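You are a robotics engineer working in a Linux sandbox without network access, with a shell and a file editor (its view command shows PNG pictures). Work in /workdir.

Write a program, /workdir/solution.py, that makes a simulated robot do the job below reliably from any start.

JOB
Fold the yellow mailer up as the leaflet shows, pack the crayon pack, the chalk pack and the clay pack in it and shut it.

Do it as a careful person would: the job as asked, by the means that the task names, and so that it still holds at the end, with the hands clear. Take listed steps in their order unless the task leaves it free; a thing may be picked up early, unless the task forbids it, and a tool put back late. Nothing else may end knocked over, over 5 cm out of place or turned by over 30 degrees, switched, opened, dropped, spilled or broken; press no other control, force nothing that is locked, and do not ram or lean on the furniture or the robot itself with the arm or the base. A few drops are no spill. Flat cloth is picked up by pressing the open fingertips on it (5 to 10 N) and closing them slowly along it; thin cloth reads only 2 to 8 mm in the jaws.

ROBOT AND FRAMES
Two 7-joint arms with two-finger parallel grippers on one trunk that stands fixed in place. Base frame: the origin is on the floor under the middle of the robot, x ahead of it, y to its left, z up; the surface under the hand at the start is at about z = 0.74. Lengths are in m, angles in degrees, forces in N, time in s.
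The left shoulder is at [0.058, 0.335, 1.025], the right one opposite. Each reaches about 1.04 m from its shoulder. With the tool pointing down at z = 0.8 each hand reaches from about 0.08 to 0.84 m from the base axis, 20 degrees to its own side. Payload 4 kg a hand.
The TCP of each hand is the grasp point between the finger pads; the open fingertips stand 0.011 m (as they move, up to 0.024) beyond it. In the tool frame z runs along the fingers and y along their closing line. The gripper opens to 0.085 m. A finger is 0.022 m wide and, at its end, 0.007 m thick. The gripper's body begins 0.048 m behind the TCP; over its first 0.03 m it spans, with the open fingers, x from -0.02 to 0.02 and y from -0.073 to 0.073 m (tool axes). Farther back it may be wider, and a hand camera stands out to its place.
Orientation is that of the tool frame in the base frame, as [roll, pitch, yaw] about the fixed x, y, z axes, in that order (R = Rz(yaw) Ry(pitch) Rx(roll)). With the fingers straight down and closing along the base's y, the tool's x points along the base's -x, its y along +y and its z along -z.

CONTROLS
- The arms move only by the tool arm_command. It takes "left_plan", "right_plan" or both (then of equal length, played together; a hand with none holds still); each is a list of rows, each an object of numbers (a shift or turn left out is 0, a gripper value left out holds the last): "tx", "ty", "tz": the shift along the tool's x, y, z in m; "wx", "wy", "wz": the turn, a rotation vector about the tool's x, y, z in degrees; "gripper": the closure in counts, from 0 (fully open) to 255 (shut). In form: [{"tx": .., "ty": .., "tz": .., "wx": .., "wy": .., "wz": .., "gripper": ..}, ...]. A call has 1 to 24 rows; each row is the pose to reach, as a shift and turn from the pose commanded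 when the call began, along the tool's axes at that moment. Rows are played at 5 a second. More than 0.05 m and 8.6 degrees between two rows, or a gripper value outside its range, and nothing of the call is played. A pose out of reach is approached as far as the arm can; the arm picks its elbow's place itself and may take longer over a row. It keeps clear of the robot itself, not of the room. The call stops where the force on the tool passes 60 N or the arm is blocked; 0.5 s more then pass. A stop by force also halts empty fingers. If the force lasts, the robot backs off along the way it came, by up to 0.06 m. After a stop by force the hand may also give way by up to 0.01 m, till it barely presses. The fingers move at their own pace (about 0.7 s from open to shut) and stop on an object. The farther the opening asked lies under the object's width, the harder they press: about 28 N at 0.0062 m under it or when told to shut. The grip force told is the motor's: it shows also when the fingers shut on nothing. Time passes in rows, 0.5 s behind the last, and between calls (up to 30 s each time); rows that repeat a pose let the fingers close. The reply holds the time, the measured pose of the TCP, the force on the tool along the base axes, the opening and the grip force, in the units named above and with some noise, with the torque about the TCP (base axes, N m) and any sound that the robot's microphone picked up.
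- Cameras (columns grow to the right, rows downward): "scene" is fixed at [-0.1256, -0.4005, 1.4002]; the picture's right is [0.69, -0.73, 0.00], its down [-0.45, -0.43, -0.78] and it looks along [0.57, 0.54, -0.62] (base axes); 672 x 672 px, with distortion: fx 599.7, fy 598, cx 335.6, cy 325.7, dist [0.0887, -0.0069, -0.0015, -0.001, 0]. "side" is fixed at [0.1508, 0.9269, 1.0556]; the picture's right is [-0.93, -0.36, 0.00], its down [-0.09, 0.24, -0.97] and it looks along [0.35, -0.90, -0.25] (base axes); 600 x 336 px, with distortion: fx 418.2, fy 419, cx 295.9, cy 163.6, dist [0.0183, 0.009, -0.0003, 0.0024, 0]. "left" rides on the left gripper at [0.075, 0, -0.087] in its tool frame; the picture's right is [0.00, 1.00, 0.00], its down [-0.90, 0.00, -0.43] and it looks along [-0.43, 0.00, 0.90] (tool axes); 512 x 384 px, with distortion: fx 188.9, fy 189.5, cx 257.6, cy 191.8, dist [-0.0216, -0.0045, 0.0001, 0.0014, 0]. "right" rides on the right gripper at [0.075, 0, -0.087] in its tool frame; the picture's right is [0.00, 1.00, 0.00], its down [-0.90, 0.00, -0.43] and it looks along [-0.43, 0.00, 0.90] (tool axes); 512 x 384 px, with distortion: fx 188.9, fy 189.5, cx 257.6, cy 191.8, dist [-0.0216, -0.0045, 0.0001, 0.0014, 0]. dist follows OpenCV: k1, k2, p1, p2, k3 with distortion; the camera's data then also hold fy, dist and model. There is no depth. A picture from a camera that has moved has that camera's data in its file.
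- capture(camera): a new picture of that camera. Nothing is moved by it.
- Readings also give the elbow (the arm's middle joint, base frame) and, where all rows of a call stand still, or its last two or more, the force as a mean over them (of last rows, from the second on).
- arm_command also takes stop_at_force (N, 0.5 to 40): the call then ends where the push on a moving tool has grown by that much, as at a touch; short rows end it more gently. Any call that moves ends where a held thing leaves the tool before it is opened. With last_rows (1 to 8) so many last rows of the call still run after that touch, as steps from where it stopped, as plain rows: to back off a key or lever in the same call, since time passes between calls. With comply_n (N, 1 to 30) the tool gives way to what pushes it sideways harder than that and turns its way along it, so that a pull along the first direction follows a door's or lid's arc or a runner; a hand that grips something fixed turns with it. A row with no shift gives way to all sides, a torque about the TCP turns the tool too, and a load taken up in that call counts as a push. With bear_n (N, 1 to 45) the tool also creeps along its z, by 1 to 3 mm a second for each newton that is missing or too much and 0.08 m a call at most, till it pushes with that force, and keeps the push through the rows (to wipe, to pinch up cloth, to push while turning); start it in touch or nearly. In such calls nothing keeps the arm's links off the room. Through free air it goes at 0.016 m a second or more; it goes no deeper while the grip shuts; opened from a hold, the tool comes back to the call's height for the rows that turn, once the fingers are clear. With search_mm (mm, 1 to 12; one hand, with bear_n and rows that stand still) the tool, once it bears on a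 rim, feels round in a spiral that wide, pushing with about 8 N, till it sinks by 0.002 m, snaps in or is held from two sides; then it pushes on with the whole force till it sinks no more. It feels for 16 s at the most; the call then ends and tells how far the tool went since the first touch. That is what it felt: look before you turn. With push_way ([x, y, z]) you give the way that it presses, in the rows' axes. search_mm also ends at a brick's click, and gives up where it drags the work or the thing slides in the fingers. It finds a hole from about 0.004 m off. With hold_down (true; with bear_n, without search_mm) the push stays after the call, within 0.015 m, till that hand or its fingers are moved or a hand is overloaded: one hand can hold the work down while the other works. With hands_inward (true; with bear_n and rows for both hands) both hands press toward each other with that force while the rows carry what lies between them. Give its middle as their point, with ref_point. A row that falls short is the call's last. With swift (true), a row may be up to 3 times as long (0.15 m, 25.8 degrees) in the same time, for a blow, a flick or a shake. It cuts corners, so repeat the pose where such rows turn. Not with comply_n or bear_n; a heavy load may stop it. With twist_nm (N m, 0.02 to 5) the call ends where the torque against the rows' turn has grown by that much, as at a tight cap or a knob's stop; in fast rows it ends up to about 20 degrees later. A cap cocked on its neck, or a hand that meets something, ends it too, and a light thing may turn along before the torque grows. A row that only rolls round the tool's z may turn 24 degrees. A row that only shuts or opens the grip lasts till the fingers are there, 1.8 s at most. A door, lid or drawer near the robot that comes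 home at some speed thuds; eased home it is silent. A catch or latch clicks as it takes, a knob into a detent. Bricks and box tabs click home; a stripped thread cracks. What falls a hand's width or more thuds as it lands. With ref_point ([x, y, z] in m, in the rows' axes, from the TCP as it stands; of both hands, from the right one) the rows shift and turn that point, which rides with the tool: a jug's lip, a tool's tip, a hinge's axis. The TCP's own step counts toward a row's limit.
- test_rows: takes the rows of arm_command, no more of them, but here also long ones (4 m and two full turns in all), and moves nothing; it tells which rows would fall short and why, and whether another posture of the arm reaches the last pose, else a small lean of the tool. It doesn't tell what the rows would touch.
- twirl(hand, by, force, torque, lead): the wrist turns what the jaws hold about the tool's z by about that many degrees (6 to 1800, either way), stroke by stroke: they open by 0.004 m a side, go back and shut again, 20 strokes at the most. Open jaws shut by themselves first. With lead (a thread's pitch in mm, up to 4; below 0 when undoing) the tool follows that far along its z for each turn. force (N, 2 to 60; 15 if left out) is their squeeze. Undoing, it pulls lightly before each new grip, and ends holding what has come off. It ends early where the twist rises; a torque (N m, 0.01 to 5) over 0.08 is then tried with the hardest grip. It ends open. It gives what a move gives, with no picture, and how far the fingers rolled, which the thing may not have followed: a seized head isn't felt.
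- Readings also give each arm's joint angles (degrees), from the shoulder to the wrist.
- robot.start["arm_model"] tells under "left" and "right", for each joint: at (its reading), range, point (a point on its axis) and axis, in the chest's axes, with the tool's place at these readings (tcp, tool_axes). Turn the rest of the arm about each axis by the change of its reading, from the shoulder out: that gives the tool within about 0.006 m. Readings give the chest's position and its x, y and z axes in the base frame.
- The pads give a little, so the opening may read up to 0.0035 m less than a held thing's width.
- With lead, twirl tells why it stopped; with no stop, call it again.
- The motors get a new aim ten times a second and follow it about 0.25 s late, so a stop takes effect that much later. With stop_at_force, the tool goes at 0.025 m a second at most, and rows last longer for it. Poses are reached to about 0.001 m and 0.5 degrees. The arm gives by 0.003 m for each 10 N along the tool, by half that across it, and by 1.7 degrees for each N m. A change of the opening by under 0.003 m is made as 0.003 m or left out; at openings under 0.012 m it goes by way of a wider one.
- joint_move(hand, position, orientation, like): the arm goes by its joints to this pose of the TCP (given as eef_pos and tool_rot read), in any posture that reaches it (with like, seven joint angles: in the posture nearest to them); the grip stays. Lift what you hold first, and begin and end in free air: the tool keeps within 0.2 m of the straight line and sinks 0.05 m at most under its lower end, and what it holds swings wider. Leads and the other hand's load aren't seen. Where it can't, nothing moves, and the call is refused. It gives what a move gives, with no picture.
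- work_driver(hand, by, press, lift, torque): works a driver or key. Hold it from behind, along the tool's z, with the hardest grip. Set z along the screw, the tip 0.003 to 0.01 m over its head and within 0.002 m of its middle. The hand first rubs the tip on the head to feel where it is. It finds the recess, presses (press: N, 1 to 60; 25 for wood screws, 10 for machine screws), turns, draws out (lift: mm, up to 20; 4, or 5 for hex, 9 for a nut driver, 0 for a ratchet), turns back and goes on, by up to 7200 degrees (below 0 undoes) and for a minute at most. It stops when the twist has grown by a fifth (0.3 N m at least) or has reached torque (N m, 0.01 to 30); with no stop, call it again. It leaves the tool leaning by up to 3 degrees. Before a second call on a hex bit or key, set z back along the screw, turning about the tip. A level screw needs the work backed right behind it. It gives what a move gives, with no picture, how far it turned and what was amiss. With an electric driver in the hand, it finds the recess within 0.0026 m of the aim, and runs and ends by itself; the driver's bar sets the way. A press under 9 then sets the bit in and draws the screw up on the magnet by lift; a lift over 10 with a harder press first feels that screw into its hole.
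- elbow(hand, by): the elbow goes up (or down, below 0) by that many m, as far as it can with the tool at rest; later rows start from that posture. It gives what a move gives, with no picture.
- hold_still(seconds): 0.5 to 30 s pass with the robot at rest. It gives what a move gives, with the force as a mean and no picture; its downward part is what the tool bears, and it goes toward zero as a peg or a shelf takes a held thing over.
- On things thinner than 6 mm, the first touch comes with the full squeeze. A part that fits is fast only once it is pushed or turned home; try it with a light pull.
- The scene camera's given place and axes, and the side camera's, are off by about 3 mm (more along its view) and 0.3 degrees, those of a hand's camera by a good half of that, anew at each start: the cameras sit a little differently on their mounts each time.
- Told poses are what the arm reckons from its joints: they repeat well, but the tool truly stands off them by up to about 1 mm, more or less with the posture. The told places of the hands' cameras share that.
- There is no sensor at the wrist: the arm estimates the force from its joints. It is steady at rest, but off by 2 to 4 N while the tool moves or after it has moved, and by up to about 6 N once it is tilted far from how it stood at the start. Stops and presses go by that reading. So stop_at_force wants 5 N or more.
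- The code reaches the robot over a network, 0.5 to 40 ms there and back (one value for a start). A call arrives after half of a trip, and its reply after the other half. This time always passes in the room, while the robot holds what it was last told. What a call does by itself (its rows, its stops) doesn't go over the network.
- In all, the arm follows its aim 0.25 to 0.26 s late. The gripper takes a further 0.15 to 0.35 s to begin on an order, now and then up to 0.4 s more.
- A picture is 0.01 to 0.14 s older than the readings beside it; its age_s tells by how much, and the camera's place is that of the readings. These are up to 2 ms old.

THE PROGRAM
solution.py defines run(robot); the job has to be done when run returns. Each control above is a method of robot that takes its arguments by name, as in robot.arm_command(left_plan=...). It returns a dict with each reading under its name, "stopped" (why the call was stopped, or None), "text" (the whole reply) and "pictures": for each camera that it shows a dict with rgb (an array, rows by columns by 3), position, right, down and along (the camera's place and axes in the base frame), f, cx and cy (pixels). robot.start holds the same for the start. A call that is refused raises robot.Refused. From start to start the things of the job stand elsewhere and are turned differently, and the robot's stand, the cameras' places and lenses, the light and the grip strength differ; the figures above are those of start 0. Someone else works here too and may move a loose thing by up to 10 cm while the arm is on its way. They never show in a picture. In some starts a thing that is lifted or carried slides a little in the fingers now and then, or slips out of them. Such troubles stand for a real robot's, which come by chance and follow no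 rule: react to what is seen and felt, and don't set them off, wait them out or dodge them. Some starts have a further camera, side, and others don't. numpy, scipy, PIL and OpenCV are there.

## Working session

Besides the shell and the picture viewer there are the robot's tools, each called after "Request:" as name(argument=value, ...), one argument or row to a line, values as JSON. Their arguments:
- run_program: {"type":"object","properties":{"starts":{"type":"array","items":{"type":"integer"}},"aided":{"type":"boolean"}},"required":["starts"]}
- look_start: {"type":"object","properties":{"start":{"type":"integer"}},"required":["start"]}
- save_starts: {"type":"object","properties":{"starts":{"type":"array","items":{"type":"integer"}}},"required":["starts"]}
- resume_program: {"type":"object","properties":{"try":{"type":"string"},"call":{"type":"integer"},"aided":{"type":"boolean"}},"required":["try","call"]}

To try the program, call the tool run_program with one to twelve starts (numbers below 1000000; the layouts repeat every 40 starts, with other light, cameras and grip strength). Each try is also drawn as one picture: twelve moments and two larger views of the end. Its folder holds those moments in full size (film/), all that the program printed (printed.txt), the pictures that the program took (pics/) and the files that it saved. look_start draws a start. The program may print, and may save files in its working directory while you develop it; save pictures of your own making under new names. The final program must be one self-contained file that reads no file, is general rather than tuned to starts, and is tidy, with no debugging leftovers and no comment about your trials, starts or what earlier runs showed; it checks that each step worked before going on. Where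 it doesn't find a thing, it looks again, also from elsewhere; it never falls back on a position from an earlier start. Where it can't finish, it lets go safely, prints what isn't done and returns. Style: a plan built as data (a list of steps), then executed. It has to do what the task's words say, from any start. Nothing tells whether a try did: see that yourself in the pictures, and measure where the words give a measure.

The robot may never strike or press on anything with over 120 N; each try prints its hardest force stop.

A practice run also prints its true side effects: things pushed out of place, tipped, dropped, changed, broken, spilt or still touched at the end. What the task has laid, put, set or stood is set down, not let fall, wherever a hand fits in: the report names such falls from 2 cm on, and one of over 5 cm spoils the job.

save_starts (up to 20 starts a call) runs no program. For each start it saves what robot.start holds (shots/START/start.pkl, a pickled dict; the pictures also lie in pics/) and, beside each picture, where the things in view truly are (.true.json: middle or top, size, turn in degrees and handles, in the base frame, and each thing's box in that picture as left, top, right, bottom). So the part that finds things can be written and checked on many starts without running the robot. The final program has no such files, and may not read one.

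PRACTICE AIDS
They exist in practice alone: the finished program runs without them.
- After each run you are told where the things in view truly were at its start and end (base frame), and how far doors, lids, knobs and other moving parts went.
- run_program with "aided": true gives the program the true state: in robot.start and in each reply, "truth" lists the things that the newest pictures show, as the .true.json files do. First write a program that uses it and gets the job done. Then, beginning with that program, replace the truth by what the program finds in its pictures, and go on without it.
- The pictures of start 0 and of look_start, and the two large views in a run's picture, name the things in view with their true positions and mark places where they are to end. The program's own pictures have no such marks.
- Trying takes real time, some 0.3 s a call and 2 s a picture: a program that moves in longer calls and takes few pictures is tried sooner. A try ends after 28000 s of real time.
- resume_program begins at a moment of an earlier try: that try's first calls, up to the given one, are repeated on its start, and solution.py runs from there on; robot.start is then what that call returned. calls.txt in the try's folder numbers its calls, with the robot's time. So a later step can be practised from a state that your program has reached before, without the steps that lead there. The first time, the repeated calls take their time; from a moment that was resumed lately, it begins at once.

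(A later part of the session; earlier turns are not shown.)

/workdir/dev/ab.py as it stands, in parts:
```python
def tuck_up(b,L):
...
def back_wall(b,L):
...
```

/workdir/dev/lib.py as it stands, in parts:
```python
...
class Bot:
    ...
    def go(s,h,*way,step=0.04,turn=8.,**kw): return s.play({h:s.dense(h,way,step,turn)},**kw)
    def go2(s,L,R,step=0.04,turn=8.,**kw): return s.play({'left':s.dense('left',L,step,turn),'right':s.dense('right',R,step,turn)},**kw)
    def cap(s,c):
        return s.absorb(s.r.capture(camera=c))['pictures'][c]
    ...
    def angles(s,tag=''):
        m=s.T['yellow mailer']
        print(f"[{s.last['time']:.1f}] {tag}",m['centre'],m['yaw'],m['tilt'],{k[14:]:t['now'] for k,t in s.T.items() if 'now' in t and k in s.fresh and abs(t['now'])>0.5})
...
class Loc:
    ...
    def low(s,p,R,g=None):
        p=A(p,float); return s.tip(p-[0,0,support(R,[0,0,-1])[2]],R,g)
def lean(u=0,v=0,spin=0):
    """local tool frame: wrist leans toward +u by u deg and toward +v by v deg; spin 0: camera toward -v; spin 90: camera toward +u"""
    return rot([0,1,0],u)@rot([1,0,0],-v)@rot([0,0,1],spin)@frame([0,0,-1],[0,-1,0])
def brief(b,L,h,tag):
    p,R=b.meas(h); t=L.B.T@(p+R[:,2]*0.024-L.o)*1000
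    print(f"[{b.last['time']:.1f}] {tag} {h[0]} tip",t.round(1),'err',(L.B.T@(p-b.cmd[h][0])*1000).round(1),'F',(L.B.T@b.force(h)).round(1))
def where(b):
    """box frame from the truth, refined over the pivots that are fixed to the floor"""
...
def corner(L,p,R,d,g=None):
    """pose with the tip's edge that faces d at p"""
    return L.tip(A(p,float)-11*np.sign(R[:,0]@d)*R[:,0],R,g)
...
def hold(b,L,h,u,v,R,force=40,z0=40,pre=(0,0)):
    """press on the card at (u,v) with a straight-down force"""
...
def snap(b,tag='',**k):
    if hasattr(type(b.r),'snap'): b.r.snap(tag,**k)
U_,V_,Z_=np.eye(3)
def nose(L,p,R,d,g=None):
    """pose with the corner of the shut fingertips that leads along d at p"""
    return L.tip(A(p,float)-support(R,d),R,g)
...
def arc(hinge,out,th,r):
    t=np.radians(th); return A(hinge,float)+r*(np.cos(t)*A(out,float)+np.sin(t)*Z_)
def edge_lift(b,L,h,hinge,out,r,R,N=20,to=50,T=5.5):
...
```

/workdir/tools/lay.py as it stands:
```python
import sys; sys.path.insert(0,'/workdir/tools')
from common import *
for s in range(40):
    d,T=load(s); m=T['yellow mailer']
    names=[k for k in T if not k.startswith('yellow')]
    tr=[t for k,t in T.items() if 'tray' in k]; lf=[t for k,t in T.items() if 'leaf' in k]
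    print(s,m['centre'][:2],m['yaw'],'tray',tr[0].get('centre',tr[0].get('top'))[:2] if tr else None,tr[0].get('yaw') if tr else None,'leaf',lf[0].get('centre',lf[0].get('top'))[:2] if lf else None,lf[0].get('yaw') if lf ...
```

```bash
cd /workdir; cat dev/ab.py; echo ------; cat dev/c.py; echo ------; cat dev/blank.py; echo -----; cat dev/shape.py
```

```text
def tuck_up(b,L):
    Rh=lean(38,0); Rv=lean(); U=-12; d=A([0,-1,0])
    b.go2([L.low([U-20,275,120],Rv,255)],[L.low([40,176,60],Rh,255)])
    hold(b,L,'right',10,180,Rh,42,pre=(0,8))
    def edge(th,N=20):
        t=np.radians(th); e=A([0,np.cos(t),np.sin(t)]); F=-N*e+min(th/13,1)*5.5*A([0,-np.sin(t),np.cos(t)])
        C=A([[.6,0,0],[0,.62,.29],[0,.29,.45]])
        return corner(L,A([U,202.5,0])+53.5*e+C@F,Rv,d)
    b.go('left',corner(L,[U,262,20],Rv,d)); b.go('left',corner(L,[U,262,-1],Rv,d),corner(L,[U,256,-1.5],Rv,d),edge(0),edge(0),step=0.006); brief(b,L,'left','edge'); b.angles()
    for a,c in ((0,12),(12,24),(24,45)):
        b.go('left',*[edge(t) for t in np.arange(a+3,c+1,3)]); brief(b,L,'left',f'th{c}'); b.angles()
    b.go('left',edge(43,0),edge(40,-8),edge(30,-18)); b.angles('released')
    b.go('right',*b.back['right'],L.low([30,180,30],Rh))
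def back_wall(b,L):
    Rh=lean(35,0); Rv=lean(); U=55; d=A([0,-1,0])
    b.go('right',L.low([150,20,40],Rh)); hold(b,L,'right',148,20,Rh,35); b.cap('left'); b.angles(); L=where(b)
    def at(th,r,dz=0,R=Rv): t=np.radians(th); return corner(L,[U,49+r*np.cos(t),r*np.sin(t)+dz],R,d)
    def at(th,r,dz=0,dv=0,R=Rv): t=np.radians(th); return corner(L,[U,49+r*np.cos(t)+dv,r*np.sin(t)+dz],R,d)
    b.go('left',at(4.5,216,10)); b.go('left',at(4.5,214,-15),at(4.5,202,-15),*[at(t,201,-15) for t in (8,12,16,20)],step=0.008); brief(b,L,'left','20'); b.angles()
    b.go('left',*[at(t,201,-15) for t in np.arange(24,57,4)]); brief(b,L,'left','56'); b.angles(); snap(b)
    b.go('left',*[at(t,201,-15) for t in np.arange(50,25,-6)],at(22,215,-15),at(22,228,-15)); b.angles('released')
    b.go('left',at(21,215,-68,8.5),at(21,201,-68,8.5),step=0.015);
    b.go('left',*[at(t,201,-68+(t-21)*0.08,8.5) for t in np.linspace(21,85,15)[1:]]); brief(b,L,'left',85); b.angles(); snap(b)
    b.go('left',*[at(t,138) for t in range(85,128,7)]); b.angles()
    Rb=lean(0,18); b.go('left',at(126,110),at(126,80,R=Rb),at(126,52,R=Rb),step=0.015); brief(b,L,'left','in'); b.angles(); snap(b)
    for t in (135,142,147,152):
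        b.go('left',*[at(t,52,R=Rb)]*2,step=0.005); brief(b,L,'left',t); b.angles()
    snap(b)
    b.go('left',*[at(t,52,R=Rb) for t in range(145,119,-8)],at(110,70,R=Rb),*[at(t,105,R=Rb) for t in range(100,59,-8)],step=0.02); b.angles('released'); snap(b)
    b.go2([L.low([-60,130,260],Rv),L.low([-150,-20,260],Rv)],b.back['right']+[L.low([150,20,40],Rh)])
def run(robot):
    b=Bot(robot); b.cap('scene'); tuck_up(b,where(b)); snap(b); back_wall(b,where(b)); b.cap('scene'); b.angles('end')
------
def front_wall(b,L):
    Rh=lean(-38,0); U=-42; R1=lean(20,0); R2=lean(30,-12)
    b.go2([L.low([-100,20,130],Rh,255)],[L.low([U,-125,100],R1,255)])
    hold(b,L,'left',-60,20,Rh,44,pre=(0,-8))
    edge_lift(b,L,'right',[U,-49,0],-V_,58.5,R1); snap(b)
    def at(th,r,dz=0,R=R2): return nose(L,arc([U,-49,1.4],-V_,th,r)+dz*Z_,R,V_-0.5*Z_)
    b.go('right',at(22,72,-17))
    b.go('right',*[at(t,r,dz) for t,r,dz in ((22,60,-17),(22,55,-17),(30,54,-17),(40,54,-17),(50,54,-16),(60,54,-15),(70,54,-13),(80,55,-11))],step=0.01); brief(b,L,'right','80'); b.angles(); snap(b)
    b.go('right',*[at(t,47) for t in range(90,135,10)]); brief(b,L,'right','130'); b.angles()
    for t in (140,147,154):
        b.go('right',*[at(t,47)]*2,step=0.008); brief(b,L,'right',t); b.angles()
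    snap(b)
    b.go('right',*[at(t,47) for t in range(145,55,-10)]); b.angles('released'); snap(b)
def ear(b,L,h,s,f,leans):
    """s: +1 right, f: +1 back"""
    H=A([s*90,f*49.5,10.])
    def at(th,r=37,dz=0):
        t=np.radians(th); e=A([s*np.cos(t),-f*np.sin(t),0]); n=A([-s*np.sin(t),-f*np.cos(t),0])
        R=lean(s*np.interp(th,*zip(*[(a,u) for a,u,v in leans])),np.interp(th,*zip(*[(a,v) for a,u,v in leans])))
        back=-np.interp(th,[0,90,180],[12.5,10,12.5])
        return L.low(H+r*e+back*n+dz*Z_,R)
    return at
def ears(b,L,s,h):
    at=ear(b,L,h,s,-1,[(0,20,0),(60,15,0),(110,5,-5),(170,5,-10)])
    b.go(h,at(-25,37,70),at(-25),step=0.03)
    for a,c in ((-25,40),(40,100),(100,140),(140,170)):
        b.go(h,*[at(t) for t in np.arange(a+10,c+1,10)]); brief(b,L,h,c); b.angles(); snap(b,c,views=((-90,80),))
    b.go(h,*[at(t) for t in range(160,69,-10)],at(60,37,10),at(60,45,70)); b.angles('released')
    at=ear(b,L,h,s,1,[(0,50,0),(40,45,-5),(100,12,-20),(170,5,-28)])
    b.go(h,at(-25,80,50),at(-25,80),at(-25),step=0.03); snap(b,'',views=((-20,20),))
    for a,c in ((-25,40),(40,100),(100,140),(140,170)):
        b.go(h,*[at(t) for t in np.arange(a+10,c+1,10)]); brief(b,L,h,c); b.angles(); snap(b,c,views=((-20,20),))
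    b.go(h,*[at(t) for t in range(160,69,-10)],at(60,45),at(60,70,20)); b.angles('released')
SIM=dict(box=(0.44,0.17,-90),fold={'back wall':82,'tuck flap':21})
def run(robot):
    b=Bot(robot); front_wall(b,where(b)); ears(b,where(b),1,'right'); b.angles('end')
------
def panels():
    """name: (parent, a point of the crease, the way the panel points when flat, outline), mm in the flat blank"""
    def both(half): return half+[(-u,v) for u,v in half[::-1]]
    P={'floor':(None,(0,0),(0,1),both([(93.4,-49),(93.4,49)])),
       'front wall':('floor',(0,-49),(0,-1),both([(90,-107.5),(90,-49)])),
       'back wall':('floor',(0,49),(0,1),both([(90,49),(90,108)])),
       'lid':('back wall',(0,108),(0,1),both([(82,108),(82,202.5)])),
       'tuck flap':('lid',(0,202.5),(0,1),both([(77.5,202.5),(77.5,236),(75,246),(68,253.5),(58,256.5)]))}
    ear=[(90,52),(131,52),(135.5,56),(135.5,90),(110,105.5),(90,106)]
    for side,s in (('right',1),('left',-1)):
        for name,parent,u,outline in (
            ('front ear','front wall',90,[(a,-b) for a,b in ear]),('back ear','back wall',90,ear),
            ('lid wing','lid',82,[(82,111),(95,114),(107,122),(117,132),(133,151),(133,179),(82,197)]),
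            ('outer wall','floor',93.4,[(93.4,-50.5),(152.5,-50.5),(152.5,50.5),(93.4,50.5)]),
            ('wall top',side+' outer wall',152.5,[(152.5,-46.5),(159.2,-46.5),(159.2,46.5),(152.5,46.5)]),
            ('inner wall',side+' wall top',159.2,[(159.2,-46.5),(216.7,-43.3),(216.7,43.3),(159.2,46.5)])):
            P[side+' '+name]=(parent,(s*u,0),(s,0),[(s*a,b) for a,b in outline])
    return P
-----
def hand_boxes(half):
    """boxes (centre, half size, turn about x in deg) of a hand in its tool frame, mm; half: half the opening"""
    reach=-33+np.sqrt(57.5**2-(half-5.7)**2)
    B=[((0,0,-100),(38,38,24),0),((0,0,-190),(42,42,70),0),((0,0,-64),(20,30,15),0),((-48,0,-98),(12,16,18),0),((78,0,-100),(17,14,17),0),((50,0,-115),(16,8,8),0),((58,0,-150),(24,46,14),0)]
    for s in (1,-1):
        B.append(((0,s*(half+3.5),reach-18.5),(11,3.5,18.5),0))
        B.append(((0,s*(half+9),reach-22),(8,4,17),0))
        a=A([half+25,reach-50]); b=A([58+half*0.22,-66-half*0.45]); d=b-a
        B.append(((0,s*(a[0]+b[0])/2,(a[1]+b[1])/2),(13.5,6,np.linalg.norm(d)/2+6),np.degrees(np.arctan2(-s*d[0],d[1]))))
        a=A([half+7.5,reach-44]); b=A([13,-77]); d=b-a
        B.append(((0,s*(a[0]+b[0])/2,(a[1]+b[1])/2),(19.5,7,np.linalg.norm(d)/2+5),np.degrees(np.arctan2(-s*d[0],d[1]))))
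        B.append(((0,s*45,-80),(12,17,9),0))
    return [(A(c,float),A(h,float),rot([1,0,0],t)) for c,h,t in B]
def box_points(boxes,gap=9):
    out=[]
    for c,h,R in boxes:
        g=np.stack(np.meshgrid(*[np.linspace(-1,1,max(2,int(2*x/gap)+1)) for x in h]),-1).reshape(-1,3)
        g=g[np.abs(g).max(1)>0.999]*h
        if h[0]==h[1] and h[0]>30:
            r=np.linalg.norm(g[:,:2],axis=1); g[:,:2]*=np.minimum(1,h[0]/np.maximum(r,1e-9))[:,None]
        out.append(g@R.T+c)
    return np.vstack(out)
def box_dist(P,boxes):
    best=np.full(len(P),1e9)
    for c,h,R in boxes:
        l=(P-c)@R
        q=np.abs(l)-h if not (h[0]==h[1] and h[0]>30) else np.stack([np.linalg.norm(l[:,:2],axis=1)-h[0],np.abs(l[:,2])-h[2]],1)
        best=np.minimum(best,np.linalg.norm(np.maximum(q,0),axis=1)+np.minimum(q.max(1),0))
    return best
```

```bash
cd /workdir; cat tools/sim.py; echo -----; cat dev/kin.py; echo ----; cat tools/common.py
```

```text
"""own surrogate of the job: python3 tools/sim.py START [file] ; robot.snap(tag) draws into v/s.png"""
import sys,os; sys.path.insert(0,'/workdir/tools')
from common import *
for f in ('lib','kin','shape','blank'): exec(open(f'/workdir/dev/{f}.py').read())
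import mujoco as mj
from scipy.spatial import ConvexHull
PAN=panels(); TY={'front wall':.35,'back wall':.37,'lid':.32,'tuck flap':.30,'ear':.11,'wing':.17,'outer wall':.2,'wall top':.19,'inner wall':.19}
WR=0.115
def fmt(a): return ' '.join('%.6g'%x for x in np.ravel(a))
def quat(R): q=Rot.from_matrix(R).as_quat(); return [q[3],*q[:3]]
def links(half):
    reach=-33+np.sqrt(57.5**2-(half-5.7)**2); out=[]
    for s in (1,-1):
        for a,b in ((A([half+25,reach-50]),A([58+half*0.22,-66-half*0.45])),(A([half+7.5,reach-44]),A([13,-77]))):
            d=b-a; out.append((A([0,s*(a[0]+b[0])/2,(a[1]+b[1])/2]),rot([1,0,0],np.degrees(np.arctan2(-s*d[0],d[1])))))
    return reach,out
def build(box,packs,mu):
    ms=[]; 
    def body(n):
        par,p,w,o=PAN[n]; v=A([(x,y,z) for x,y in o for z in (-1.4,1.4)])/1000; ms.append(f'<mesh name="{n}" vertex="{fmt(v)}"/>')
        s=f'<body name="{n}"'+(f' pos="{box[0]} {box[1]} 0.7414" quat="{fmt(quat(rot([0,0,1],box[2])))}"><freejoint name="box"/>' if par is None else f'><joint name="{n}" pos="{p[0]/1000} {p[1]/1000} 0" axis="{w[1]} {-w[0]} 0" range="-34 178" armature="2e-5" damping="0.002" frictionloss="0.001" solreffriction="0.004 1" solimpfriction="0.99 0.99 0.001" solreflimit="0.004 1"/>')
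        s+=f'<geom name="{n}" type="mesh" mesh="{n}" density="170" rgba="0.9 0.75 0.15 1"/>'
        return s+''.join(body(k) for k in PAN if PAN[k][0]==n)+'</body>'
    B=body('floor'); H=''; act=''
    for s in (1,-1): ms.append(f'<mesh name="wedge{s}" vertex="{fmt(A([(x,s*y,z) for x in (-10.5,10.5) for y,z in ((6,-4),(13,-6),(31,-49),(19,-56),(6,-37))])/1000)}"/>')
    for i,h in enumerate(('left','right')):
        bit=2<<i; C=f'contype="{bit}" conaffinity="{7-bit}" rgba="{0.35+0.2*(1-i)} 0.35 {0.35+0.2*i} 1" mass="0.001" friction="{mu} 0.005 0.0001"'
        def g(n,c,hs,t='box',R=np.eye(3)): return f'<geom name="{h[0]}:{n}" type="{t}" pos="{fmt(A(c)/1000)}" size="{fmt(A(hs)/1000)}" quat="{fmt(quat(R))}" {C}/>'
        H+=f'<body name="{h}" gravcomp="1"><inertial pos="0 0 0" mass="2" diaginertia="0.02 0.02 0.02"/>'
        for k,a in enumerate(np.eye(3)): H+=f'<joint name="{h}t{k}" type="slide" axis="{fmt(a)}"/>'; act+=f'<position joint="{h}t{k}" kp="3200" kv="130"/>'
        for k,a in enumerate(np.eye(3)): H+=f'<joint name="{h}r{k}" axis="{fmt(a)}"/>'; act+=f'<position joint="{h}r{k}" kp="33.7" kv="1.4"/>'
        H+=f'<body name="{h}tcp" pos="0 0 {-WR}" quat="{fmt(quat(DOWN))}" gravcomp="1">'
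        H+=g('body',(0,0,-100),(38,24),'cylinder')+g('wrist',(0,0,-190),(42,70),'cylinder')+g('palm',(0,0,-64),(20,30,15))+g('block',(-48,0,-98),(12,16,18))+g('cam',(78,0,-100),(17,14,17))+g('camarm',(50,0,-115),(16,8,8))+g('module',(58,0,-150),(24,46,14))
        for k,(c,R) in enumerate(links(0)[1]): H+=g(f'link{k}',c,(13.5,6,32) if k%2==0 else (19.5,7,31),R=R)
        for s in (1,-1):
            H+=g(f'knuckle{s}',(0,s*45,-80),(12,17,9))
            H+=f'<body name="{h}f{s}" gravcomp="1"><inertial pos="0 0 0" mass="0.1" diaginertia="1e-4 1e-4 1e-4"/><joint name="{h}y{s}" type="slide" axis="0 {s} 0" range="0 0.0426" damping="150" solreflimit="0.004 1"/><joint name="{h}z{s}" type="slide" axis="0 0 1"/>'+g(f'pad{s}',(0,s*3.5,-18.5),(11,3.5,18.5))+f'<geom name="{h[0]}:wedge{s}" type="mesh" mesh="wedge{s}" {C}/></body>'
            act+=f'<position joint="{h}y{s}" kp="20000" forcerange="-30 30"/><position joint="{h}z{s}" kp="50000" kv="100"/>'
        H+='</body></body>'
    P=''.join(f'<body name="{n}" pos="{c[0]} {c[1]} 0.7535" quat="{fmt(quat(rot([0,0,1],y)))}"><freejoint/><geom name="{n}" type="box" size="0.039 0.021 0.0085" mass="0.04" rgba="{col} 1"/></body><geom type="box" pos="{c[0]} {c[1]} 0.7425" size="0.05 0.05 0.0025" rgba=".9 .9 .9 1"/>' for (n,c,y),col in zip(packs,('0.8 0.1 0.1','0.1 0.2 0.8','0.1 0.6 0.2')))
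    eq=''.join(f'<joint joint1="{h}y1" joint2="{h}y-1" solref="0.004 1"/>' for h in ('left','right'))
    eq+=''.join(f'<connect name="{h}lock" body1="{h} inner wall" body2="floor" anchor="{s*0.2167} 0 0" active="false" solref="0.004 1"/>' for h,s in (('left',-1),('right',1)))
    ex=''.join(f'<exclude body1="{h} outer wall" body2="{h} inner wall"/><exclude body1="floor" body2="{h} inner wall"/>' for h in ('left','right'))+'<exclude body1="front wall" body2="right outer wall"/><exclude body1="front wall" body2="left outer wall"/>'
    return f'<mujoco><option timestep="0.001" integrator="implicitfast" cone="elliptic" impratio="30"><flag midphase="disable"/></option><default><geom friction="0.4 0.005 0.0001" solref="0.003 1" solimp="0.99 0.999 0.0005"/></default><asset>{"".join(ms)}</asset><worldbody><geom name="table" type="plane" pos="0 0 0.74" size="2 2 1"/>{B}{H}{P}</worldbody><equality>{eq}</equality><contact>{ex}</contact><actuator>{act}</actuator></mujoco>'
class Sim:
    class Refused(Exception): pass
    def __init__(s,n,box=None,fold={},keep=0.6,mu=0.55,stiff=1.,err=(0,0,0),talk=True):
        s.start,T=load(n); s.arm={h:Arm(s.start,h) for h in ('left','right')}; s.q={h:a.q0 for h,a in s.arm.items()}; s.keep=keep; s.err=err; s.talk=talk
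        m=T['yellow mailer']; packs=[(k,T[k]['centre'],T[k]['yaw']) for k in ('crayon pack','chalk pack','clay pack')]
        s.m=m=mj.MjModel.from_xml_string(build(box or (*m['centre'][:2],m['yaw']),packs,mu)); s.d=d=mj.MjData(m)
        s.names=[k for k in PAN if k!='floor']; s.j=A([m.joint(k).id for k in s.names]); s.qa=m.jnt_qposadr[s.j]; s.da=m.jnt_dofadr[s.j]
        s.ty=stiff*A([next(v for k,v in TY.items() if n.endswith(k)) for n in s.names]); m.dof_frictionloss[s.da]=0.03*s.ty
        s.set=A([next((v for k,v in fold.items() if n.endswith(k)),0.) for n in s.names],float); d.qpos[s.qa]=np.radians(s.set)
        s.pose={h:a.fk(a.q0)[:2] for h,a in s.arm.items()}; s.half={h:42.6 for h in s.arm}; s.aim=dict(s.half); s.eul={h:np.zeros(3) for h in s.arm}
        s.hq={h:m.joint(h+'t0').qposadr[0] for h in s.arm}; s.lk={h:[m.geom(f'{h[0]}:link{k}').id for k in range(4)] for h in s.arm}
        for i,h in enumerate(s.arm):
            d.ctrl[10*i:10*i+6]=d.qpos[s.hq[h]:s.hq[h]+6]=s.joints(h,*s.pose[h]); d.qpos[s.hq[h]+6:s.hq[h]+10]=[.0426,.011,.0426,.011]
        s.shown={h:-1 for h in s.arm}; s.n=0; s.pics=[]; s.touch={}; s.lock={}; s.hard=0; s.notes=[]
        for k in range(20): s.tick()
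        s.start={**s.start,**s.rep()}
    def joints(s,h,p,R):
        e=Rot.from_matrix(R@DOWN.T).as_euler('XYZ'); e[2]+=2*np.pi*np.round((s.eul[h][2]-e[2])/2/np.pi); s.eul[h]=e
        return np.r_[p-R[:,2]*WR,e]
    def tick(s):
        m,d=s.m,s.d; th=np.degrees(d.qpos[s.qa]); c=1/s.keep-1
        for sg in (1,-1):
            x=sg*(th-s.set)-(13+c*np.abs(s.set)); over=x>0
            if over.any(): s.set[over]+=sg*x[over]*s.keep
        m.jnt_stiffness[s.j]=s.ty/np.radians(13+c*np.abs(s.set)); m.qpos_spring[s.qa]=np.radians(s.set)
        for i,h in enumerate(s.arm):
            s.half[h]+=np.clip(s.aim[h]-s.half[h],-0.6,0.6); real=float(np.clip(d.qpos[s.hq[h]+6]*1000,0,42.6))
            if abs(real-s.shown[h])>0.05:
                reach,L=links(real); s.shown[h]=real; d.ctrl[10*i+7]=d.ctrl[10*i+9]=reach/1000
                for g,(p,R) in zip(s.lk[h],L): m.geom_pos[g]=p/1000; m.geom_quat[g]=quat(R)
            d.ctrl[10*i+6]=d.ctrl[10*i+8]=s.half[h]/1000
            if h not in s.lock:
                sg=1 if h=='right' else -1; b=d.body(h+' inner wall'); f=d.body('floor')
                p=f.xmat.reshape(3,3).T@(b.xpos+b.xmat.reshape(3,3)@[sg*.2167,0,0]-f.xpos)
                if abs(p[0]*sg-0.0867)<0.002 and p[2]<0.004:
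                    e=m.equality(h+'lock'); e.data[3:6]=[sg*.0867,0,.0016]; d.eq_active[e.id]=1; s.lock[h]=1; s.say('CLICK',h)
        mj.mj_step(m,d,10)
    def say(s,*a):
        s.notes.append(a)
        if s.talk: print('   ##',*a)
    def force(s,h):
        i=0 if h=='left' else 10; return -s.d.actuator_force[i:i+3].copy()
    def contacts(s):
        f=np.zeros(6)
        for k,c in enumerate(s.d.contact):
            a,b=sorted((s.m.geom(c.geom[0]).name,s.m.geom(c.geom[1]).name),key=lambda n:n[1:2]!=':')
            if a[1:2]==':':
                mj.mj_contactForce(s.m,s.d,k,f); key=a.rstrip('-10123')+'>'+b
                if f[0]>0.15: s.touch[key]=max(s.touch.get(key,0),f[0])
    def truth(s):
        d=s.d; out=[]; f=d.body('floor'); R=f.xmat.reshape(3,3)
        def thing(n,b,e=(0,0,0)): R=b.xmat.reshape(3,3); return dict(name=n,centre=(b.xpos+[e[0]/1000,e[1]/1000,0]).round(4).tolist(),yaw=round(float(np.degrees(np.arctan2(R[1,0],R[0,0])))+e[2],1),tilt=round(float(np.degrees(np.arccos(min(1,R[2,2])))),1))
        out.append(thing('yellow mailer',f,s.err)); Re=rot([0,0,1],s.err[2])@R
        for n,a in zip(s.names,s.qa): out.append(dict(name='yellow mailer '+n,now=round(float(np.degrees(d.qpos[a])),1),pivot=(A(out[0]['centre'])+Re@A([*PAN[n][1],0])/1000).tolist()))
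        return out+[thing(n,d.body(n)) for n in ('crayon pack','chalk pack','clay pack')]
    def rep(s,stopped=None):
        r=dict(time=s.d.time,stopped=stopped,text='',pictures=s.start['pictures'],truth=s.truth())
        for h in s.arm:
            b=s.d.body(h+'tcp'); r.update({h+'_eef_pos':b.xpos.copy(),h+'_tool_rot':Rot.from_matrix(b.xmat.reshape(3,3)).as_euler('xyz',degrees=True),h+'_ft_force':s.force(h),h+'_ft_torque':[0,0,0],h+'_opening':2*s.d.qpos[s.hq[h]+6],h+'_joint angles':np.degrees(s.q[h]).round(1)})
        return r
    def arm_command(s,left_plan=None,right_plan=None,stop_at_force=None,**kw):
        s.n+=1; plans={h:p for h,p in (('left',left_plan),('right',right_plan)) if p}; base=dict(s.pose); msg=set(); s.touch={}; stopped=None; f0={h:s.force(h) for h in plans}; arms=1e9
        for i in range(len(next(iter(plans.values())))):
            J={}; n=20
            for h,pl in plans.items():
                r=pl[i]; p0,R0=base[h]; p=p0+R0@A([r.get(k,0) for k in('tx','ty','tz')]); R=R0@Rot.from_rotvec(np.radians([r.get(k,0) for k in('wx','wy','wz')])).as_matrix()
                step=np.linalg.norm(p-s.pose[h][0]); w=logR(s.pose[h][1].T@R)
                if step>0.0501 or np.degrees(np.linalg.norm(w))>(24 if np.hypot(w[0],w[1])<1e-3 else 8.61): raise s.Refused('row too long')
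                if stop_at_force: n=max(n,int(step/0.025*100))
                s.q[h],e=s.arm[h].ik(p,R,s.q[h],push=0.15); s.pose[h]=(p,R)
                if 'gripper' in r: s.aim[h]=42.6*(1-r['gripper']/255)-(2 if r['gripper']>=255 else 0)
                mg=np.degrees(np.minimum(s.q[h]-s.arm[h].lo,s.arm[h].hi-s.q[h]))
                if e>1e-3: msg.add(f'{h} UNREACHABLE j{mg.argmin()+1}')
                elif mg.min()<4: msg.add(f'{h} near limit j{mg.argmin()+1}')
                k=0 if h=='left' else 10; J[h]=(k,s.d.ctrl[k:k+6].copy(),s.joints(h,p,R))
            segs=[np.vstack([np.linspace(P[a],P[b],8) for a,b in ((1,3),(3,5),(5,6))]) for P in (s.arm[h].fk(s.q[h])[2] for h in s.arm)]
            arms=min(arms,np.linalg.norm(segs[0][:,None]-segs[1],axis=2).min()*1000-95)
            for t in range(1,n+1):
                for k,a,b in J.values(): s.d.ctrl[k:k+6]=a+(b-a)*t/n
                s.tick()
                if t%5==0:
                    s.contacts()
                    for h in plans:
                        F=s.force(h); s.hard=max(s.hard,np.linalg.norm(F))
                        if np.linalg.norm(F)>60 or (stop_at_force and np.linalg.norm(F-f0[h])>stop_at_force): stopped=h+' force'
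                if stopped: break
            if stopped:
                for h,(k,a,b) in J.items():
                    s.d.ctrl[k:k+6]=s.d.qpos[s.hq[h]:s.hq[h]+6]; B=s.d.body(h+'tcp'); s.pose[h]=(B.xpos.copy(),B.xmat.reshape(3,3).copy())
                break
        for t in range(30): s.tick()
        s.contacts()
        if arms<10: msg.add('arms %.0f'%arms)
        odd={k:round(float(v),1) for k,v in s.touch.items() if not(':pad>' in k and k[6:8] not in('l:','r:'))}
        if msg or odd: s.say('call',s.n,sorted(msg),odd)
        return s.rep(stopped)
    def capture(s,camera): s.n+=1; return s.rep()
    def hold_still(s,seconds):
        for t in range(int(seconds*100)): s.tick()
        return s.rep()
    def snap(s,tag='',views=((-60,30),),size=330,span=400):
        m,d=s.m,s.d; f=d.body('floor'); yaw=np.degrees(np.arctan2(f.xmat[3],f.xmat[0])); F=[]
        for g in range(1,m.ngeom):
            z=m.geom_size[g]
            if m.geom_type[g]==mj.mjtGeom.mjGEOM_MESH: i=m.geom_dataid[g]; V=m.mesh_vert[m.mesh_vertadr[i]:m.mesh_vertadr[i]+m.mesh_vertnum[i]].astype(float)
            elif m.geom_type[g]==mj.mjtGeom.mjGEOM_BOX: V=A([(a,b,c) for a in(-1,1) for b in(-1,1) for c in(-1,1)])*z
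            else: V=A([(z[0]*np.cos(t),z[0]*np.sin(t),c*z[1]) for t in np.arange(12)*np.pi/6 for c in(-1,1)])
            V=V@d.geom_xmat[g].reshape(3,3).T+d.geom_xpos[g]; Hh=ConvexHull(V); F+=[(V[t],e[:3],m.geom_rgba[g,:3],g) for t,e in zip(Hh.simplices,Hh.equations)]
        for az,el in views:
            a,e=np.radians([az+yaw,el]); w=A([np.cos(a)*np.cos(e),np.sin(a)*np.cos(e),np.sin(e)]); r=A([-np.sin(a),np.cos(a),0]); M=A([r,-np.cross(w,r),w])*size/span*1000
            im=np.full((size,size,3),235,np.uint8); Z=np.full((size,size),-1e9); I=np.zeros((size,size),int); c=f.xpos+[0,0,0.06]
            for V,n,col,g in F:
                if n@w<0.02: continue
                P=(V-c)@M.T+[size/2,size/2,0]; lo=np.clip(np.floor(P[:,:2].min(0)).astype(int),0,size); hi=np.clip(np.ceil(P[:,:2].max(0)).astype(int)+1,0,size)
                if (hi<=lo).any(): continue
                k=np.zeros((hi-lo)[::-1],np.uint8); cv2.fillConvexPoly(k,((P[:,:2]-lo)*16).astype(np.int32),1,shift=4); nn=M@n; Y,X=np.mgrid[lo[1]:hi[1],lo[0]:hi[0]]
                z=np.clip(P[0,2]-(nn[0]*(X-P[0,0])+nn[1]*(Y-P[0,1]))/nn[2],P[:,2].min(),P[:,2].max()); sl=np.s_[lo[1]:hi[1],lo[0]:hi[0]]; k=(k>0)&(z>Z[sl])
                Z[sl][k]=z[k]; I[sl][k]=g; im[sl][k]=np.clip(col*255*(0.7+0.3*n@unit(w+[0,0,1]+0.6*r)),0,255)
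            E=(I!=np.roll(I,1,0))|(I!=np.roll(I,1,1)); im[E]=im[E]//2; cv2.putText(im,str(tag),(3,13),0,0.45,(200,0,0)); s.pics.append(im)
    def save(s,cols=5):
        if s.pics:
            P=s.pics+[s.pics[0]*0]*(-len(s.pics)%cols); Image.fromarray(np.vstack([np.hstack(P[i:i+cols]) for i in range(0,len(P),cols)])).save('/workdir/v/s.png')
if __name__=='__main__':
    ns={}; exec(open(sys.argv[2] if len(sys.argv)>2 else '/workdir/solution.py').read(),ns); t=time.time()
    f=Sim(int(sys.argv[1]),**ns.get('SIM',{}))
    try: ns['run'](f)
    finally: f.save(); print('sim',f.n,'calls',round(f.d.time),'s; real',round(time.time()-t),'hardest',round(f.hard))
-----
def rodr(a,t):
    x,y,z=a; c,s=np.cos(t),np.sin(t); C=1-c
    return np.array([[c+x*x*C,x*y*C-z*s,x*z*C+y*s],[y*x*C+z*s,c+y*y*C,y*z*C-x*s],[z*x*C-y*s,z*y*C+x*s,c+z*z*C]])
def logR(R):
    w=np.array([R[2,1]-R[1,2],R[0,2]-R[2,0],R[1,0]-R[0,1]])/2; s=np.linalg.norm(w); c=(np.trace(R)-1)/2
    if s<1e-6: return w if c>0 else Rot.from_matrix(R).as_rotvec()
    return w/s*np.arctan2(s,c)
class Arm:
    def __init__(s,start,h):
        m=start['arm_model'][h]; C=A(start['chest axes'],float).T; c=A(start['chest position'],float)
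        s.q0=np.radians(m['at']); s.lo,s.hi=np.radians(m['range']).T
        s.pt=A(m['point'])@C.T+c; s.ax=A([unit(a) for a in m['axis']])@C.T
        s.tcp=C@A(m['tcp'])+c; s.R=C@A(m['tool_axes']).T
    def fk(s,q):
        R=np.eye(3); t=np.zeros(3); P=np.zeros((7,3)); X=np.zeros((7,3))
        for i in range(7):
            P[i]=R@s.pt[i]+t; X[i]=R@s.ax[i]; Q=rodr(X[i],q[i]-s.q0[i]); R=Q@R; t=Q@(t-P[i])+P[i]
        return R@s.tcp+t,R@s.R,P,X
    def ik(s,p,R,q,it=30,push=0.0):
        q=q.copy()
        for k in range(it):
            pp,RR,P,X=s.fk(q); e=np.r_[p-pp,0.3*logR(R@RR.T)]
            if np.abs(e).max()<1e-4 and k>1: break
            J=np.vstack([np.cross(X,pp-P).T,0.3*X.T])
            m=np.minimum(q-s.lo,s.hi-q); w=np.clip(m/0.3,0.05,1)
            Jp=(J*w).T@np.linalg.inv((J*w)@J.T+1e-5*np.eye(6)); d=Jp@e
            if push and k<2:
                g=np.clip(0.6-(q-s.lo),0,None)-np.clip(0.6-(s.hi-q),0,None); d+=push*(g-Jp@(J@g))
            q=np.clip(q+d*min(1,0.3/max(np.abs(d).max(),1e-9)),s.lo,s.hi)
        return q,np.linalg.norm(e)
----
import pickle, json, numpy as np, cv2
from PIL import Image
def load(s):
    d=pickle.load(open(f'/workdir/shots/{s}/start.pkl','rb'))
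    T={}
    for c in ['scene','left','right','side']:
        try:
            for t in json.load(open(f'/workdir/shots/{s}/pics/000_{c}.true.json'))['things']: T[t['name']]=t
        except Exception as e: pass
    return d,T
def project(cam,P):
    P=np.asarray(P,float)
    d=P-np.asarray(cam['position'])
    z=d@np.asarray(cam['along']); x=d@np.asarray(cam['right'])/z; y=d@np.asarray(cam['down'])/z
    k1,k2,p1,p2,k3=cam.get('dist',[0]*5)
    r2=x*x+y*y; k=1+k1*r2+k2*r2*r2+k3*r2**3
    xd=x*k+2*p1*x*y+p2*(r2+2*x*x); yd=y*k+p1*(r2+2*y*y)+2*p2*x*y
    return np.stack([cam['f']*xd+cam['cx'],cam.get('fy',cam['f'])*yd+cam['cy']],-1)
def rectify(cam,c,yaw,z,ur,vr,res):
    u=np.arange(ur[0],ur[1],res); v=np.arange(vr[1],vr[0],-res)
    U,V=np.meshgrid(u,v); a=np.radians(yaw)
    P=np.stack([c[0]+U*np.cos(a)-V*np.sin(a),c[1]+U*np.sin(a)+V*np.cos(a),U*0+z],-1)
    q=project(cam,P).astype(np.float32)
    return cv2.remap(cam['rgb'],q[...,0],q[...,1],cv2.INTER_CUBIC)
```

View /workdir/start0/pics/000_scene.png

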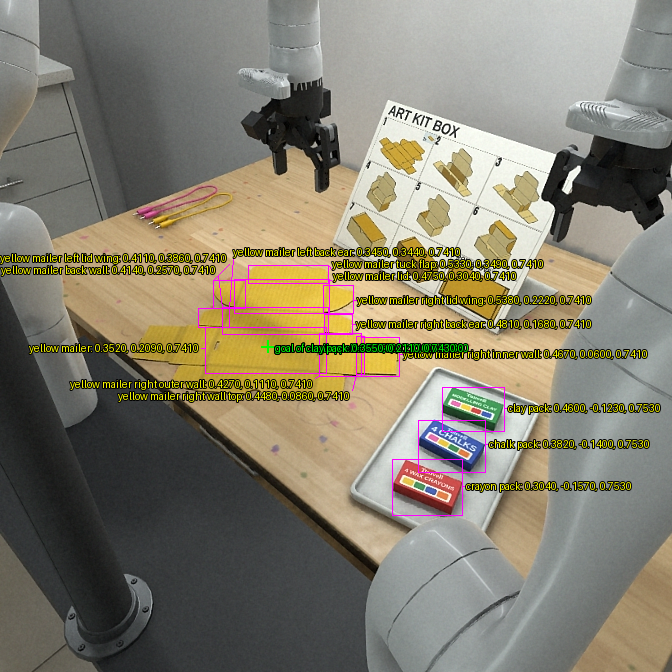

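```bash
cd /workdir; python3 tools/lay.py; ls runs/019_start16 runs/019_start16/film runs/019_start16/pics; cat runs/019_start16/calls.txt | cut -c1-150
```

```text
0 [0.352, 0.209] -52.0 tray None None leaf None None True
1 [0.352, 0.212] -79.0 tray [0.391, -0.155] -82.0 leaf None None True
2 [0.329, 0.181] -101.0 tray [0.387, -0.151] -75.0 leaf [0.725, 0.226] -72.0 True
3 [0.324, 0.184] -85.0 tray [0.383, -0.143] -71.0 leaf None None True
4 [0.351, 0.32] -83.0 tray [0.428, -0.037] -84.0 leaf None None True
5 [0.426, 0.06] -112.0 tray None None leaf None None True
6 [0.347, 0.157] -104.0 tray [0.438, -0.135] -82.0 leaf [0.73, 0.152] -97.0 True
7 [0.344, 0.183] -56.0 tray [0.367, -0.159] -94.0 leaf None None True
8 [0.336, 0.179] -120.0 tray [0.377, -0.154] -77.0 leaf None None True
9 [0.391, 0.214] -124.0 tray [0.453, -0.155] -82.0 leaf None None True
10 [0.401, 0.163] -117.0 tray [0.486, -0.163] -86.0 leaf None None True
11 [0.4, 0.11] -116.0 tray None None leaf None None True
12 [0.315, 0.249] -67.0 tray [0.395, -0.112] -79.0 leaf [0.749, 0.254] -102.0 True
13 [0.412, 0.083] -73.0 tray [0.485, -0.265] -81.0 leaf None None True
14 [0.358, 0.163] -75.0 tray [0.451, -0.197] -82.0 leaf None None True
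15 [0.361, 0.084] -110.0 tray [0.424, -0.238] -86.0 leaf None None True
16 [0.382, 0.182] -110.0 tray [0.504, -0.134] -81.0 leaf None None True
17 [0.403, 0.196] -77.0 tray [0.503, -0.154] -101.0 leaf None None True
18 [0.383, 0.179] -66.0 tray [0.417, -0.203] -84.0 leaf None None True
19 [0.371, 0.165] -75.0 tray None None leaf [0.773, 0.128] -99.0 True
20 [0.314, 0.201] -69.0 tray [0.378, -0.104] -86.0 leaf None None True
21 [0.352, 0.188] -73.0 tray [0.433, -0.164] -69.0 leaf [0.763, 0.209] -77.0 True
22 [0.34, 0.169] -105.0 tray None None leaf [0.742, 0.196] -80.0 True
23 [0.41, 0.211] -84.0 tray [0.473, -0.093] -81.0 leaf None None True
24 [0.354, 0.209] -93.0 tray None None leaf [0.74, 0.187] -97.0 True
25 [0.327, 0.125] -73.0 tray [0.395, -0.261] -69.0 leaf [0.715, 0.124] -84.0 True
26 [0.348, 0.149] -90.0 tray [0.368, -0.158] -95.0 leaf None None True
27 [0.314, 0.275] -122.0 tray [0.391, -0.11] 97.0 leaf None None True
28 [0.506, 0.163] -110.0 tray [0.597, -0.151] -86.0 leaf None None True
29 [0.352, 0.211] -81.0 tray [0.372, -0.162] -81.0 leaf [0.739, 0.198] -81.0 True
30 [0.394, 0.307] -85.0 tray [0.447, -0.068] -96.0 leaf None None True
31 [0.429, 0.171] -114.0 tray [0.535, -0.185] 91.0 leaf None None True
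32 [0.321, 0.157] -91.0 tray [0.389, -0.158] -85.0 leaf [0.728, 0.193] -102.0 True
33 [0.404, 0.208] -114.0 tray [0.47, -0.152] -94.0 leaf None None True
34 [0.352, 0.158] -92.0 tray [0.42, -0.211] -89.0 leaf [0.758, 0.158] -86.0 True
35 [0.312, 0.171] -78.0 tray [0.378, -0.148] -99.0 leaf [0.745, 0.201] -96.0 True
36 [0.319, 0.264] -72.0 tray [0.376, -0.1] -94.0 leaf [0.749, 0.241] -109.0 True
37 [0.333, 0.204] -78.0 tray [0.402, -0.175] -85.0 leaf [0.729, 0.229] -85.0 True
38 [0.398, 0.18] -84.0 tray None None leaf None None True
39 [0.339, 0.141] -103.0 tray [0.479, -0.115] -101.0 leaf None None True
runs/019_start16:
calls.txt
film
film.png
pics
printed.txt
solution.py

runs/019_start16/film:
00_21s.png
01_21s.png
02_28s.png
03_28s.png
04_28s.png
05_33s.png
06_33s.png
07_39s.png
08_39s.png
09_39s.png
10_43s.png
11_43s.png

runs/019_start16/pics:
038_right.json
038_right.png
039_side.json
039_side.png
045_right.json
045_right.png
046_left.json
046_left.png
047_side.json
047_side.png
1 0.1 s capture
2 2.4 s arm_command
3 3.3 s arm_command
4 4.8 s arm_command
5 5.8 s arm_command
6 6.9 s arm_command
7 9.4 s arm_command
8 10.7 s arm_command
9 12.0 s arm_command
10 13.9 s arm_command
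11 15.1 s arm_command
12 16.2 s arm_command
13 17.9 s arm_command
14 18.8 s arm_command
15 20.3 s arm_command
16 21.2 s arm_command
17 21.3 s capture
18 21.3 s capture
19 22.2 s arm_command
20 25.6 s arm_command
21 27.9 s arm_command
22 29.8 s arm_command
23 31.5 s arm_command
24 33.0 s arm_command
25 34.5 s arm_command
26 36.1 s arm_command
27 37.4 s arm_command
28 38.7 s arm_command
29 38.7 s capture
30 38.8 s capture
31 39.7 s arm_command
32 40.6 s arm_command
33 41.5 s arm_command
34 42.4 s arm_command
35 43.3 s arm_command
36 43.4 s capture
37 43.4 s capture
38 43.4 s capture
```

```bash
cd /workdir
cat > dev/s.py <<'EOF'
def front_wall(b,L):
    Rh=lean(-20,22); U=28; R=lean(12,0)
    b.go2([L.low([0,24,90],Rh,255)],[L.low([U,-125,100],R,255)])
    hold(b,L,'left',0,24,Rh,44,pre=(0,-6))
    edge_lift(b,L,'right',[U,-49,0],-V_,58.5,R,N=16,T=6); snap(b)
    R=lean(20,-8)
    def at(th,r,dz=0): return nose(L,arc([U+10,-49,1.4],-V_,th,r)+dz*Z_,R,V_-0.5*Z_)
    b.go('right',at(22,72,-17))
    b.go('right',*[at(t,r,dz) for t,r,dz in ((22,60,-17),(22,54,-17),(30,53,-17),(40,53,-17),(50,53,-16),(60,54,-15),(70,54,-13),(80,55,-11))],step=0.01); brief(b,L,'right','80'); b.angles(); snap(b)
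    b.go('right',*[at(t,47) for t in range(90,135,10)]); brief(b,L,'right','130'); b.angles()
    for t in (140,147,154):
        b.go('right',*[at(t,47)]*2,step=0.008); brief(b,L,'right',t); b.angles()
    snap(b)
    b.go('right',*[at(t,47) for t in range(145,55,-10)],at(60,70,30)); b.angles('released'); snap(b)
    b.go('left',*b.back['left'],L.low([0,24,90],Rh))
EOF
cat > v/m.py <<'EOF'
SIM=dict(box=(0.33,0.19,-90))
def run(robot):
    b=Bot(robot); front_wall(b,where(b)); b.angles('end')
EOF
cat dev/lib.py dev/s.py v/m.py > v/t.py; python3 tools/sim.py 34 v/t.py | cut -c1-220
```

```text
[5.3] hold l tip [-0.5 23.8  8.8] err [ 3.9 -1.4 15.6] F [-1.3  5.4 40. ]
[8.3] edge r tip [  20.4 -118.5    2. ] err [ -0.6 -10.3   4.4] F [  0.6 -13.4  13.1]
[9.2] 9 r tip [  20.5 -117.9   10.7] err [ -0.5 -10.7  -0.5] F [ -0.9 -13.5  -2.2]
[9.2]  [0.33, 0.19, 0.7414] -90.0 0.0 {'front wall': 8.3}
[12.1] 50 r tip [  21.2 -101.1   44.4] err [ -0.5 -11.4   2.1] F [ -0.2 -14.6   5.8]
[12.1]  [0.3305, 0.1898, 0.7414] -89.7 0.0 {'front wall': 45.3}
[13.0] released [0.3304, 0.1898, 0.7414] -89.7 0.0 {'front wall': 18.8}
[16.4] 80 r tip [ 30.6 -74.5  44.8] err [-0.3 -4.5 -0.7] F [-0.5 -6.  -1.1]
[16.4]  [0.3304, 0.1898, 0.7414] -89.7 0.0 {'front wall': 75.1}
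[17.7] 130 r tip [ 30.4 -34.7  39.7] err [-0.4 -4.5  1.3] F [ 0.5 -6.3  4.7]
[17.7]  [0.3305, 0.1898, 0.7414] -89.7 0.0 {'front wall': 125.3}
[18.6] 140 r tip [ 30.3 -29.7  35.7] err [-0.4 -5.2  3.1] F [ 1.5 -7.9 10.2]
[18.6]  [0.3305, 0.1898, 0.7414] -89.7 0.0 {'front wall': 133.4, 'right front ear': -2.2, 'left front ear': -2.2}
[19.3] 147 r tip [ 30.2 -28.4  34.3] err [-0.4 -7.2  6.3] F [  3.4 -11.5  20.1]
[19.3]  [0.3305, 0.1898, 0.7414] -89.7 0.0 {'front wall': 135.7, 'right front ear': -4.1, 'left front ear': -4.1}
[20.0] 154 r tip [ 30.1 -27.9  33.4] err [-0.3 -9.3 10.4] F [  5.9 -15.5  32.5]
[20.0]  [0.3305, 0.1898, 0.7414] -89.7 0.0 {'front wall': 136.8, 'right front ear': -5.4, 'left front ear': -5.4}
[22.5] released [0.3305, 0.1898, 0.7414] -89.7 0.0 {'front wall': 75.6}
[23.6] end [0.3305, 0.1898, 0.7414] -89.7 0.0 {'front wall': 75.2}
sim 16 calls 24 s; real 3 hardest 40
```

```bash
cd /workdir; python3 - <<'EOF'
s=open('dev/ab.py').read()
s=s[:s.index('def run(robot)')]
s=s.replace("    def at(th,r,dz=0,R=Rv): t=np.radians(th); return corner(L,[U,49+r*np.cos(t),r*np.sin(t)+dz],R,d)\n","")
s=s.replace("b.go2([L.low([U-20,275,120],Rv,255)],[L.low([40,176,60],Rh,255)])","b.go2([L.low([-40,150,130],Rv,255),L.low([U-20,275,120],Rv,255)],[L.low([120,-20,130],Rh,255),L.low([40,176,60],Rh,255)])")
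open('dev/s.py','a').write(s)
EOF
cat > v/m.py <<'EOF'
SIM=dict(box=(0.33,0.19,-90))
def run(robot):
    b=Bot(robot); b.cap('scene'); front_wall(b,where(b)); b.cap('scene'); b.angles('front'); tuck_up(b,where(b)); back_wall(b,where(b)); b.cap('scene'); b.angles('end')
EOF
cat dev/lib.py dev/s.py v/m.py > v/t.py; python3 tools/sim.py 34 v/t.py | cut -c1-220 | tail -n +17; cp v/t.py solution.py
```

```text
[20.0]  [0.3305, 0.1898, 0.7414] -89.7 0.0 {'front wall': 136.8, 'right front ear': -5.4, 'left front ear': -5.4}
[22.5] released [0.3305, 0.1898, 0.7414] -89.7 0.0 {'front wall': 75.6}
[23.6] front [0.3305, 0.1898, 0.7414] -89.7 0.0 {'front wall': 75.2}
   ## call 22 [] {'r:wedge>lid': 0.5}
[28.6] hold r tip [ 10.7 180.5   7. ] err [-8.9 -5.3 20.7] F [ 1.  -7.7 40.3]
   ## call 23 [] {'r:wedge>lid': 0.5}
   ## call 24 [] {'r:wedge>lid': 0.7}
[31.8] edge l tip [-12.  267.7   0.6] err [-0.  11.7  6.4] F [-0.  14.9 20.8]
[31.8]  [0.3306, 0.1897, 0.7414] -89.7 0.0 {'front wall': 74.3}
   ## call 25 [] {'r:wedge>lid': 0.8}
[32.9] th12 l tip [-12.1 267.3   5.5] err [-0.1 12.5 -0.1] F [-0.1 15.8 -1.1]
[32.9]  [0.3305, 0.1895, 0.7414] -89.7 0.0 {'front wall': 74.3, 'tuck flap': 4.9}
   ## call 26 [] {'r:wedge>lid': 0.8}
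[34.0] th24 l tip [-12.4 265.5  14.4] err [-0.3 14.9 -0.1] F [-0.4 18.8 -1.4]
[34.0]  [0.33, 0.1885, 0.7414] -89.4 0.0 {'front wall': 74.3, 'tuck flap': 14.2}
   ## call 27 [] {'r:wedge>lid': 0.7}
[35.7] th45 l tip [-12.9 257.6  31.1] err [-0.8 18.1  3. ] F [-1.1 22.9  7.8]
[35.7]  [0.3291, 0.1864, 0.7414] -88.7 0.0 {'front wall': 74.2, 'tuck flap': 33.1}
   ## call 28 [] {'r:wedge>lid': 0.6}
[36.6] released [0.3292, 0.1864, 0.7414] -88.7 0.0 {'front wall': 74.2, 'tuck flap': 13.3}
[41.7] hold r tip [148.4  20.    6.5] err [-7.2  0.  16.3] F [ 0.8 -0.  33.9]
[41.7]  [0.3291, 0.1864, 0.7414] -88.7 0.0 {'front wall': 74.2, 'tuck flap': 13.4}
[45.5] 20 l tip [ 54.2 253.   53.9] err [-0.7  3.7  0.2] F [-0.9  5.   0.5]
[45.5]  [0.3285, 0.1863, 0.7414] -88.5 0.0 {'front wall': 74.2, 'back wall': 6.9, 'lid': 8.1, 'tuck flap': 23.1}
[47.6] 56 l tip [ 54.6 174.7 151.8] err [-0.3  2.1  0.2] F [-0.5  2.8  0.6]
[47.6]  [0.3283, 0.1862, 0.7416] -88.5 0.1 {'front wall': 74.2, 'back wall': 31.8, 'lid': 23.5, 'tuck flap': 24.3}
[49.3] released [0.3282, 0.1862, 0.7414] -88.4 0.0 {'front wall': 74.2, 'back wall': 10.2, 'lid': 5.9, 'tuck flap': 13.8}
   ## call 39 [] {'l:link>tuck flap': 7.8}
   ## call 40 [] {'l:link>tuck flap': 8.0}
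[53.9] 85 l tip [ 55.5  87.9 138. ] err [0.4 1.7 0.6] F [0.5 2.6 1.9]
[53.9]  [0.3266, 0.1858, 0.7414] -87.9 0.0 {'front wall': 74.2, 'back wall': 62.6, 'lid': 26.9, 'tuck flap': 16.8}
   ## call 41 [] {'l:link>tuck flap': 1.1}
[55.6]  [0.3266, 0.1858, 0.7414] -87.9 0.0 {'front wall': 74.2, 'back wall': 113.3, 'lid': 23.5, 'tuck flap': 13.6}
[57.3] in l tip [55.  30.8 40.5] err [0.  1.7 1.9] F [-0.1  4.   6.7]
[57.3]  [0.3265, 0.1858, 0.7414] -87.9 0.0 {'front wall': 74.2, 'back wall': 124.1, 'lid': 9.7, 'tuck flap': 13.7}
[58.2] 135 l tip [55.1 25.  36.2] err [0.1 2.2 2.9] F [-0.   5.2  9.7]
[58.2]  [0.3265, 0.1858, 0.7414] -87.8 0.0 {'front wall': 74.2, 'back wall': 132.3, 'lid': 9.6, 'tuck flap': 13.6, 'right back ear': -1.5, 'left back ear': -1.5}
[59.1] 142 l tip [55.2 22.9 34.2] err [0.1 4.2 5.7] F [-0.2 10.2 19.2]
[59.1]  [0.3264, 0.1858, 0.7414] -87.8 0.0 {'front wall': 74.2, 'back wall': 135.5, 'lid': 9.6, 'tuck flap': 13.6, 'right back ear': -4.2, 'left back ear': -4.2}
[59.8] 147 l tip [55.2 22.2 33.4] err [0.1 6.  8.6] F [-0.4 14.9 28.9]
[59.8]  [0.3264, 0.1858, 0.7414] -87.8 0.0 {'front wall': 74.2, 'back wall': 136.6, 'lid': 9.5, 'tuck flap': 13.5, 'right back ear': -5.5, 'left back ear': -5.5}
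[60.5] 152 l tip [55.2 21.7 32.8] err [ 0.1  7.8 11.9] F [-0.6 19.7 39.8]
[60.5]  [0.3262, 0.1858, 0.7414] -87.8 0.0 {'front wall': 74.2, 'back wall': 137.3, 'lid': 9.5, 'tuck flap': 13.5, 'right back ear': -6.6, 'left back ear': -6.6}
[63.4] released [0.3256, 0.1858, 0.7414] -87.5 0.0 {'front wall': 74.3, 'back wall': 74.9, 'lid': 9.3, 'tuck flap': 13.4}
[65.9] end [0.3256, 0.1858, 0.7414] -87.5 0.0 {'front wall': 74.2, 'back wall': 74.5, 'lid': 9.0, 'tuck flap': 13.4}
sim 49 calls 66 s; real 10 hardest 45
```

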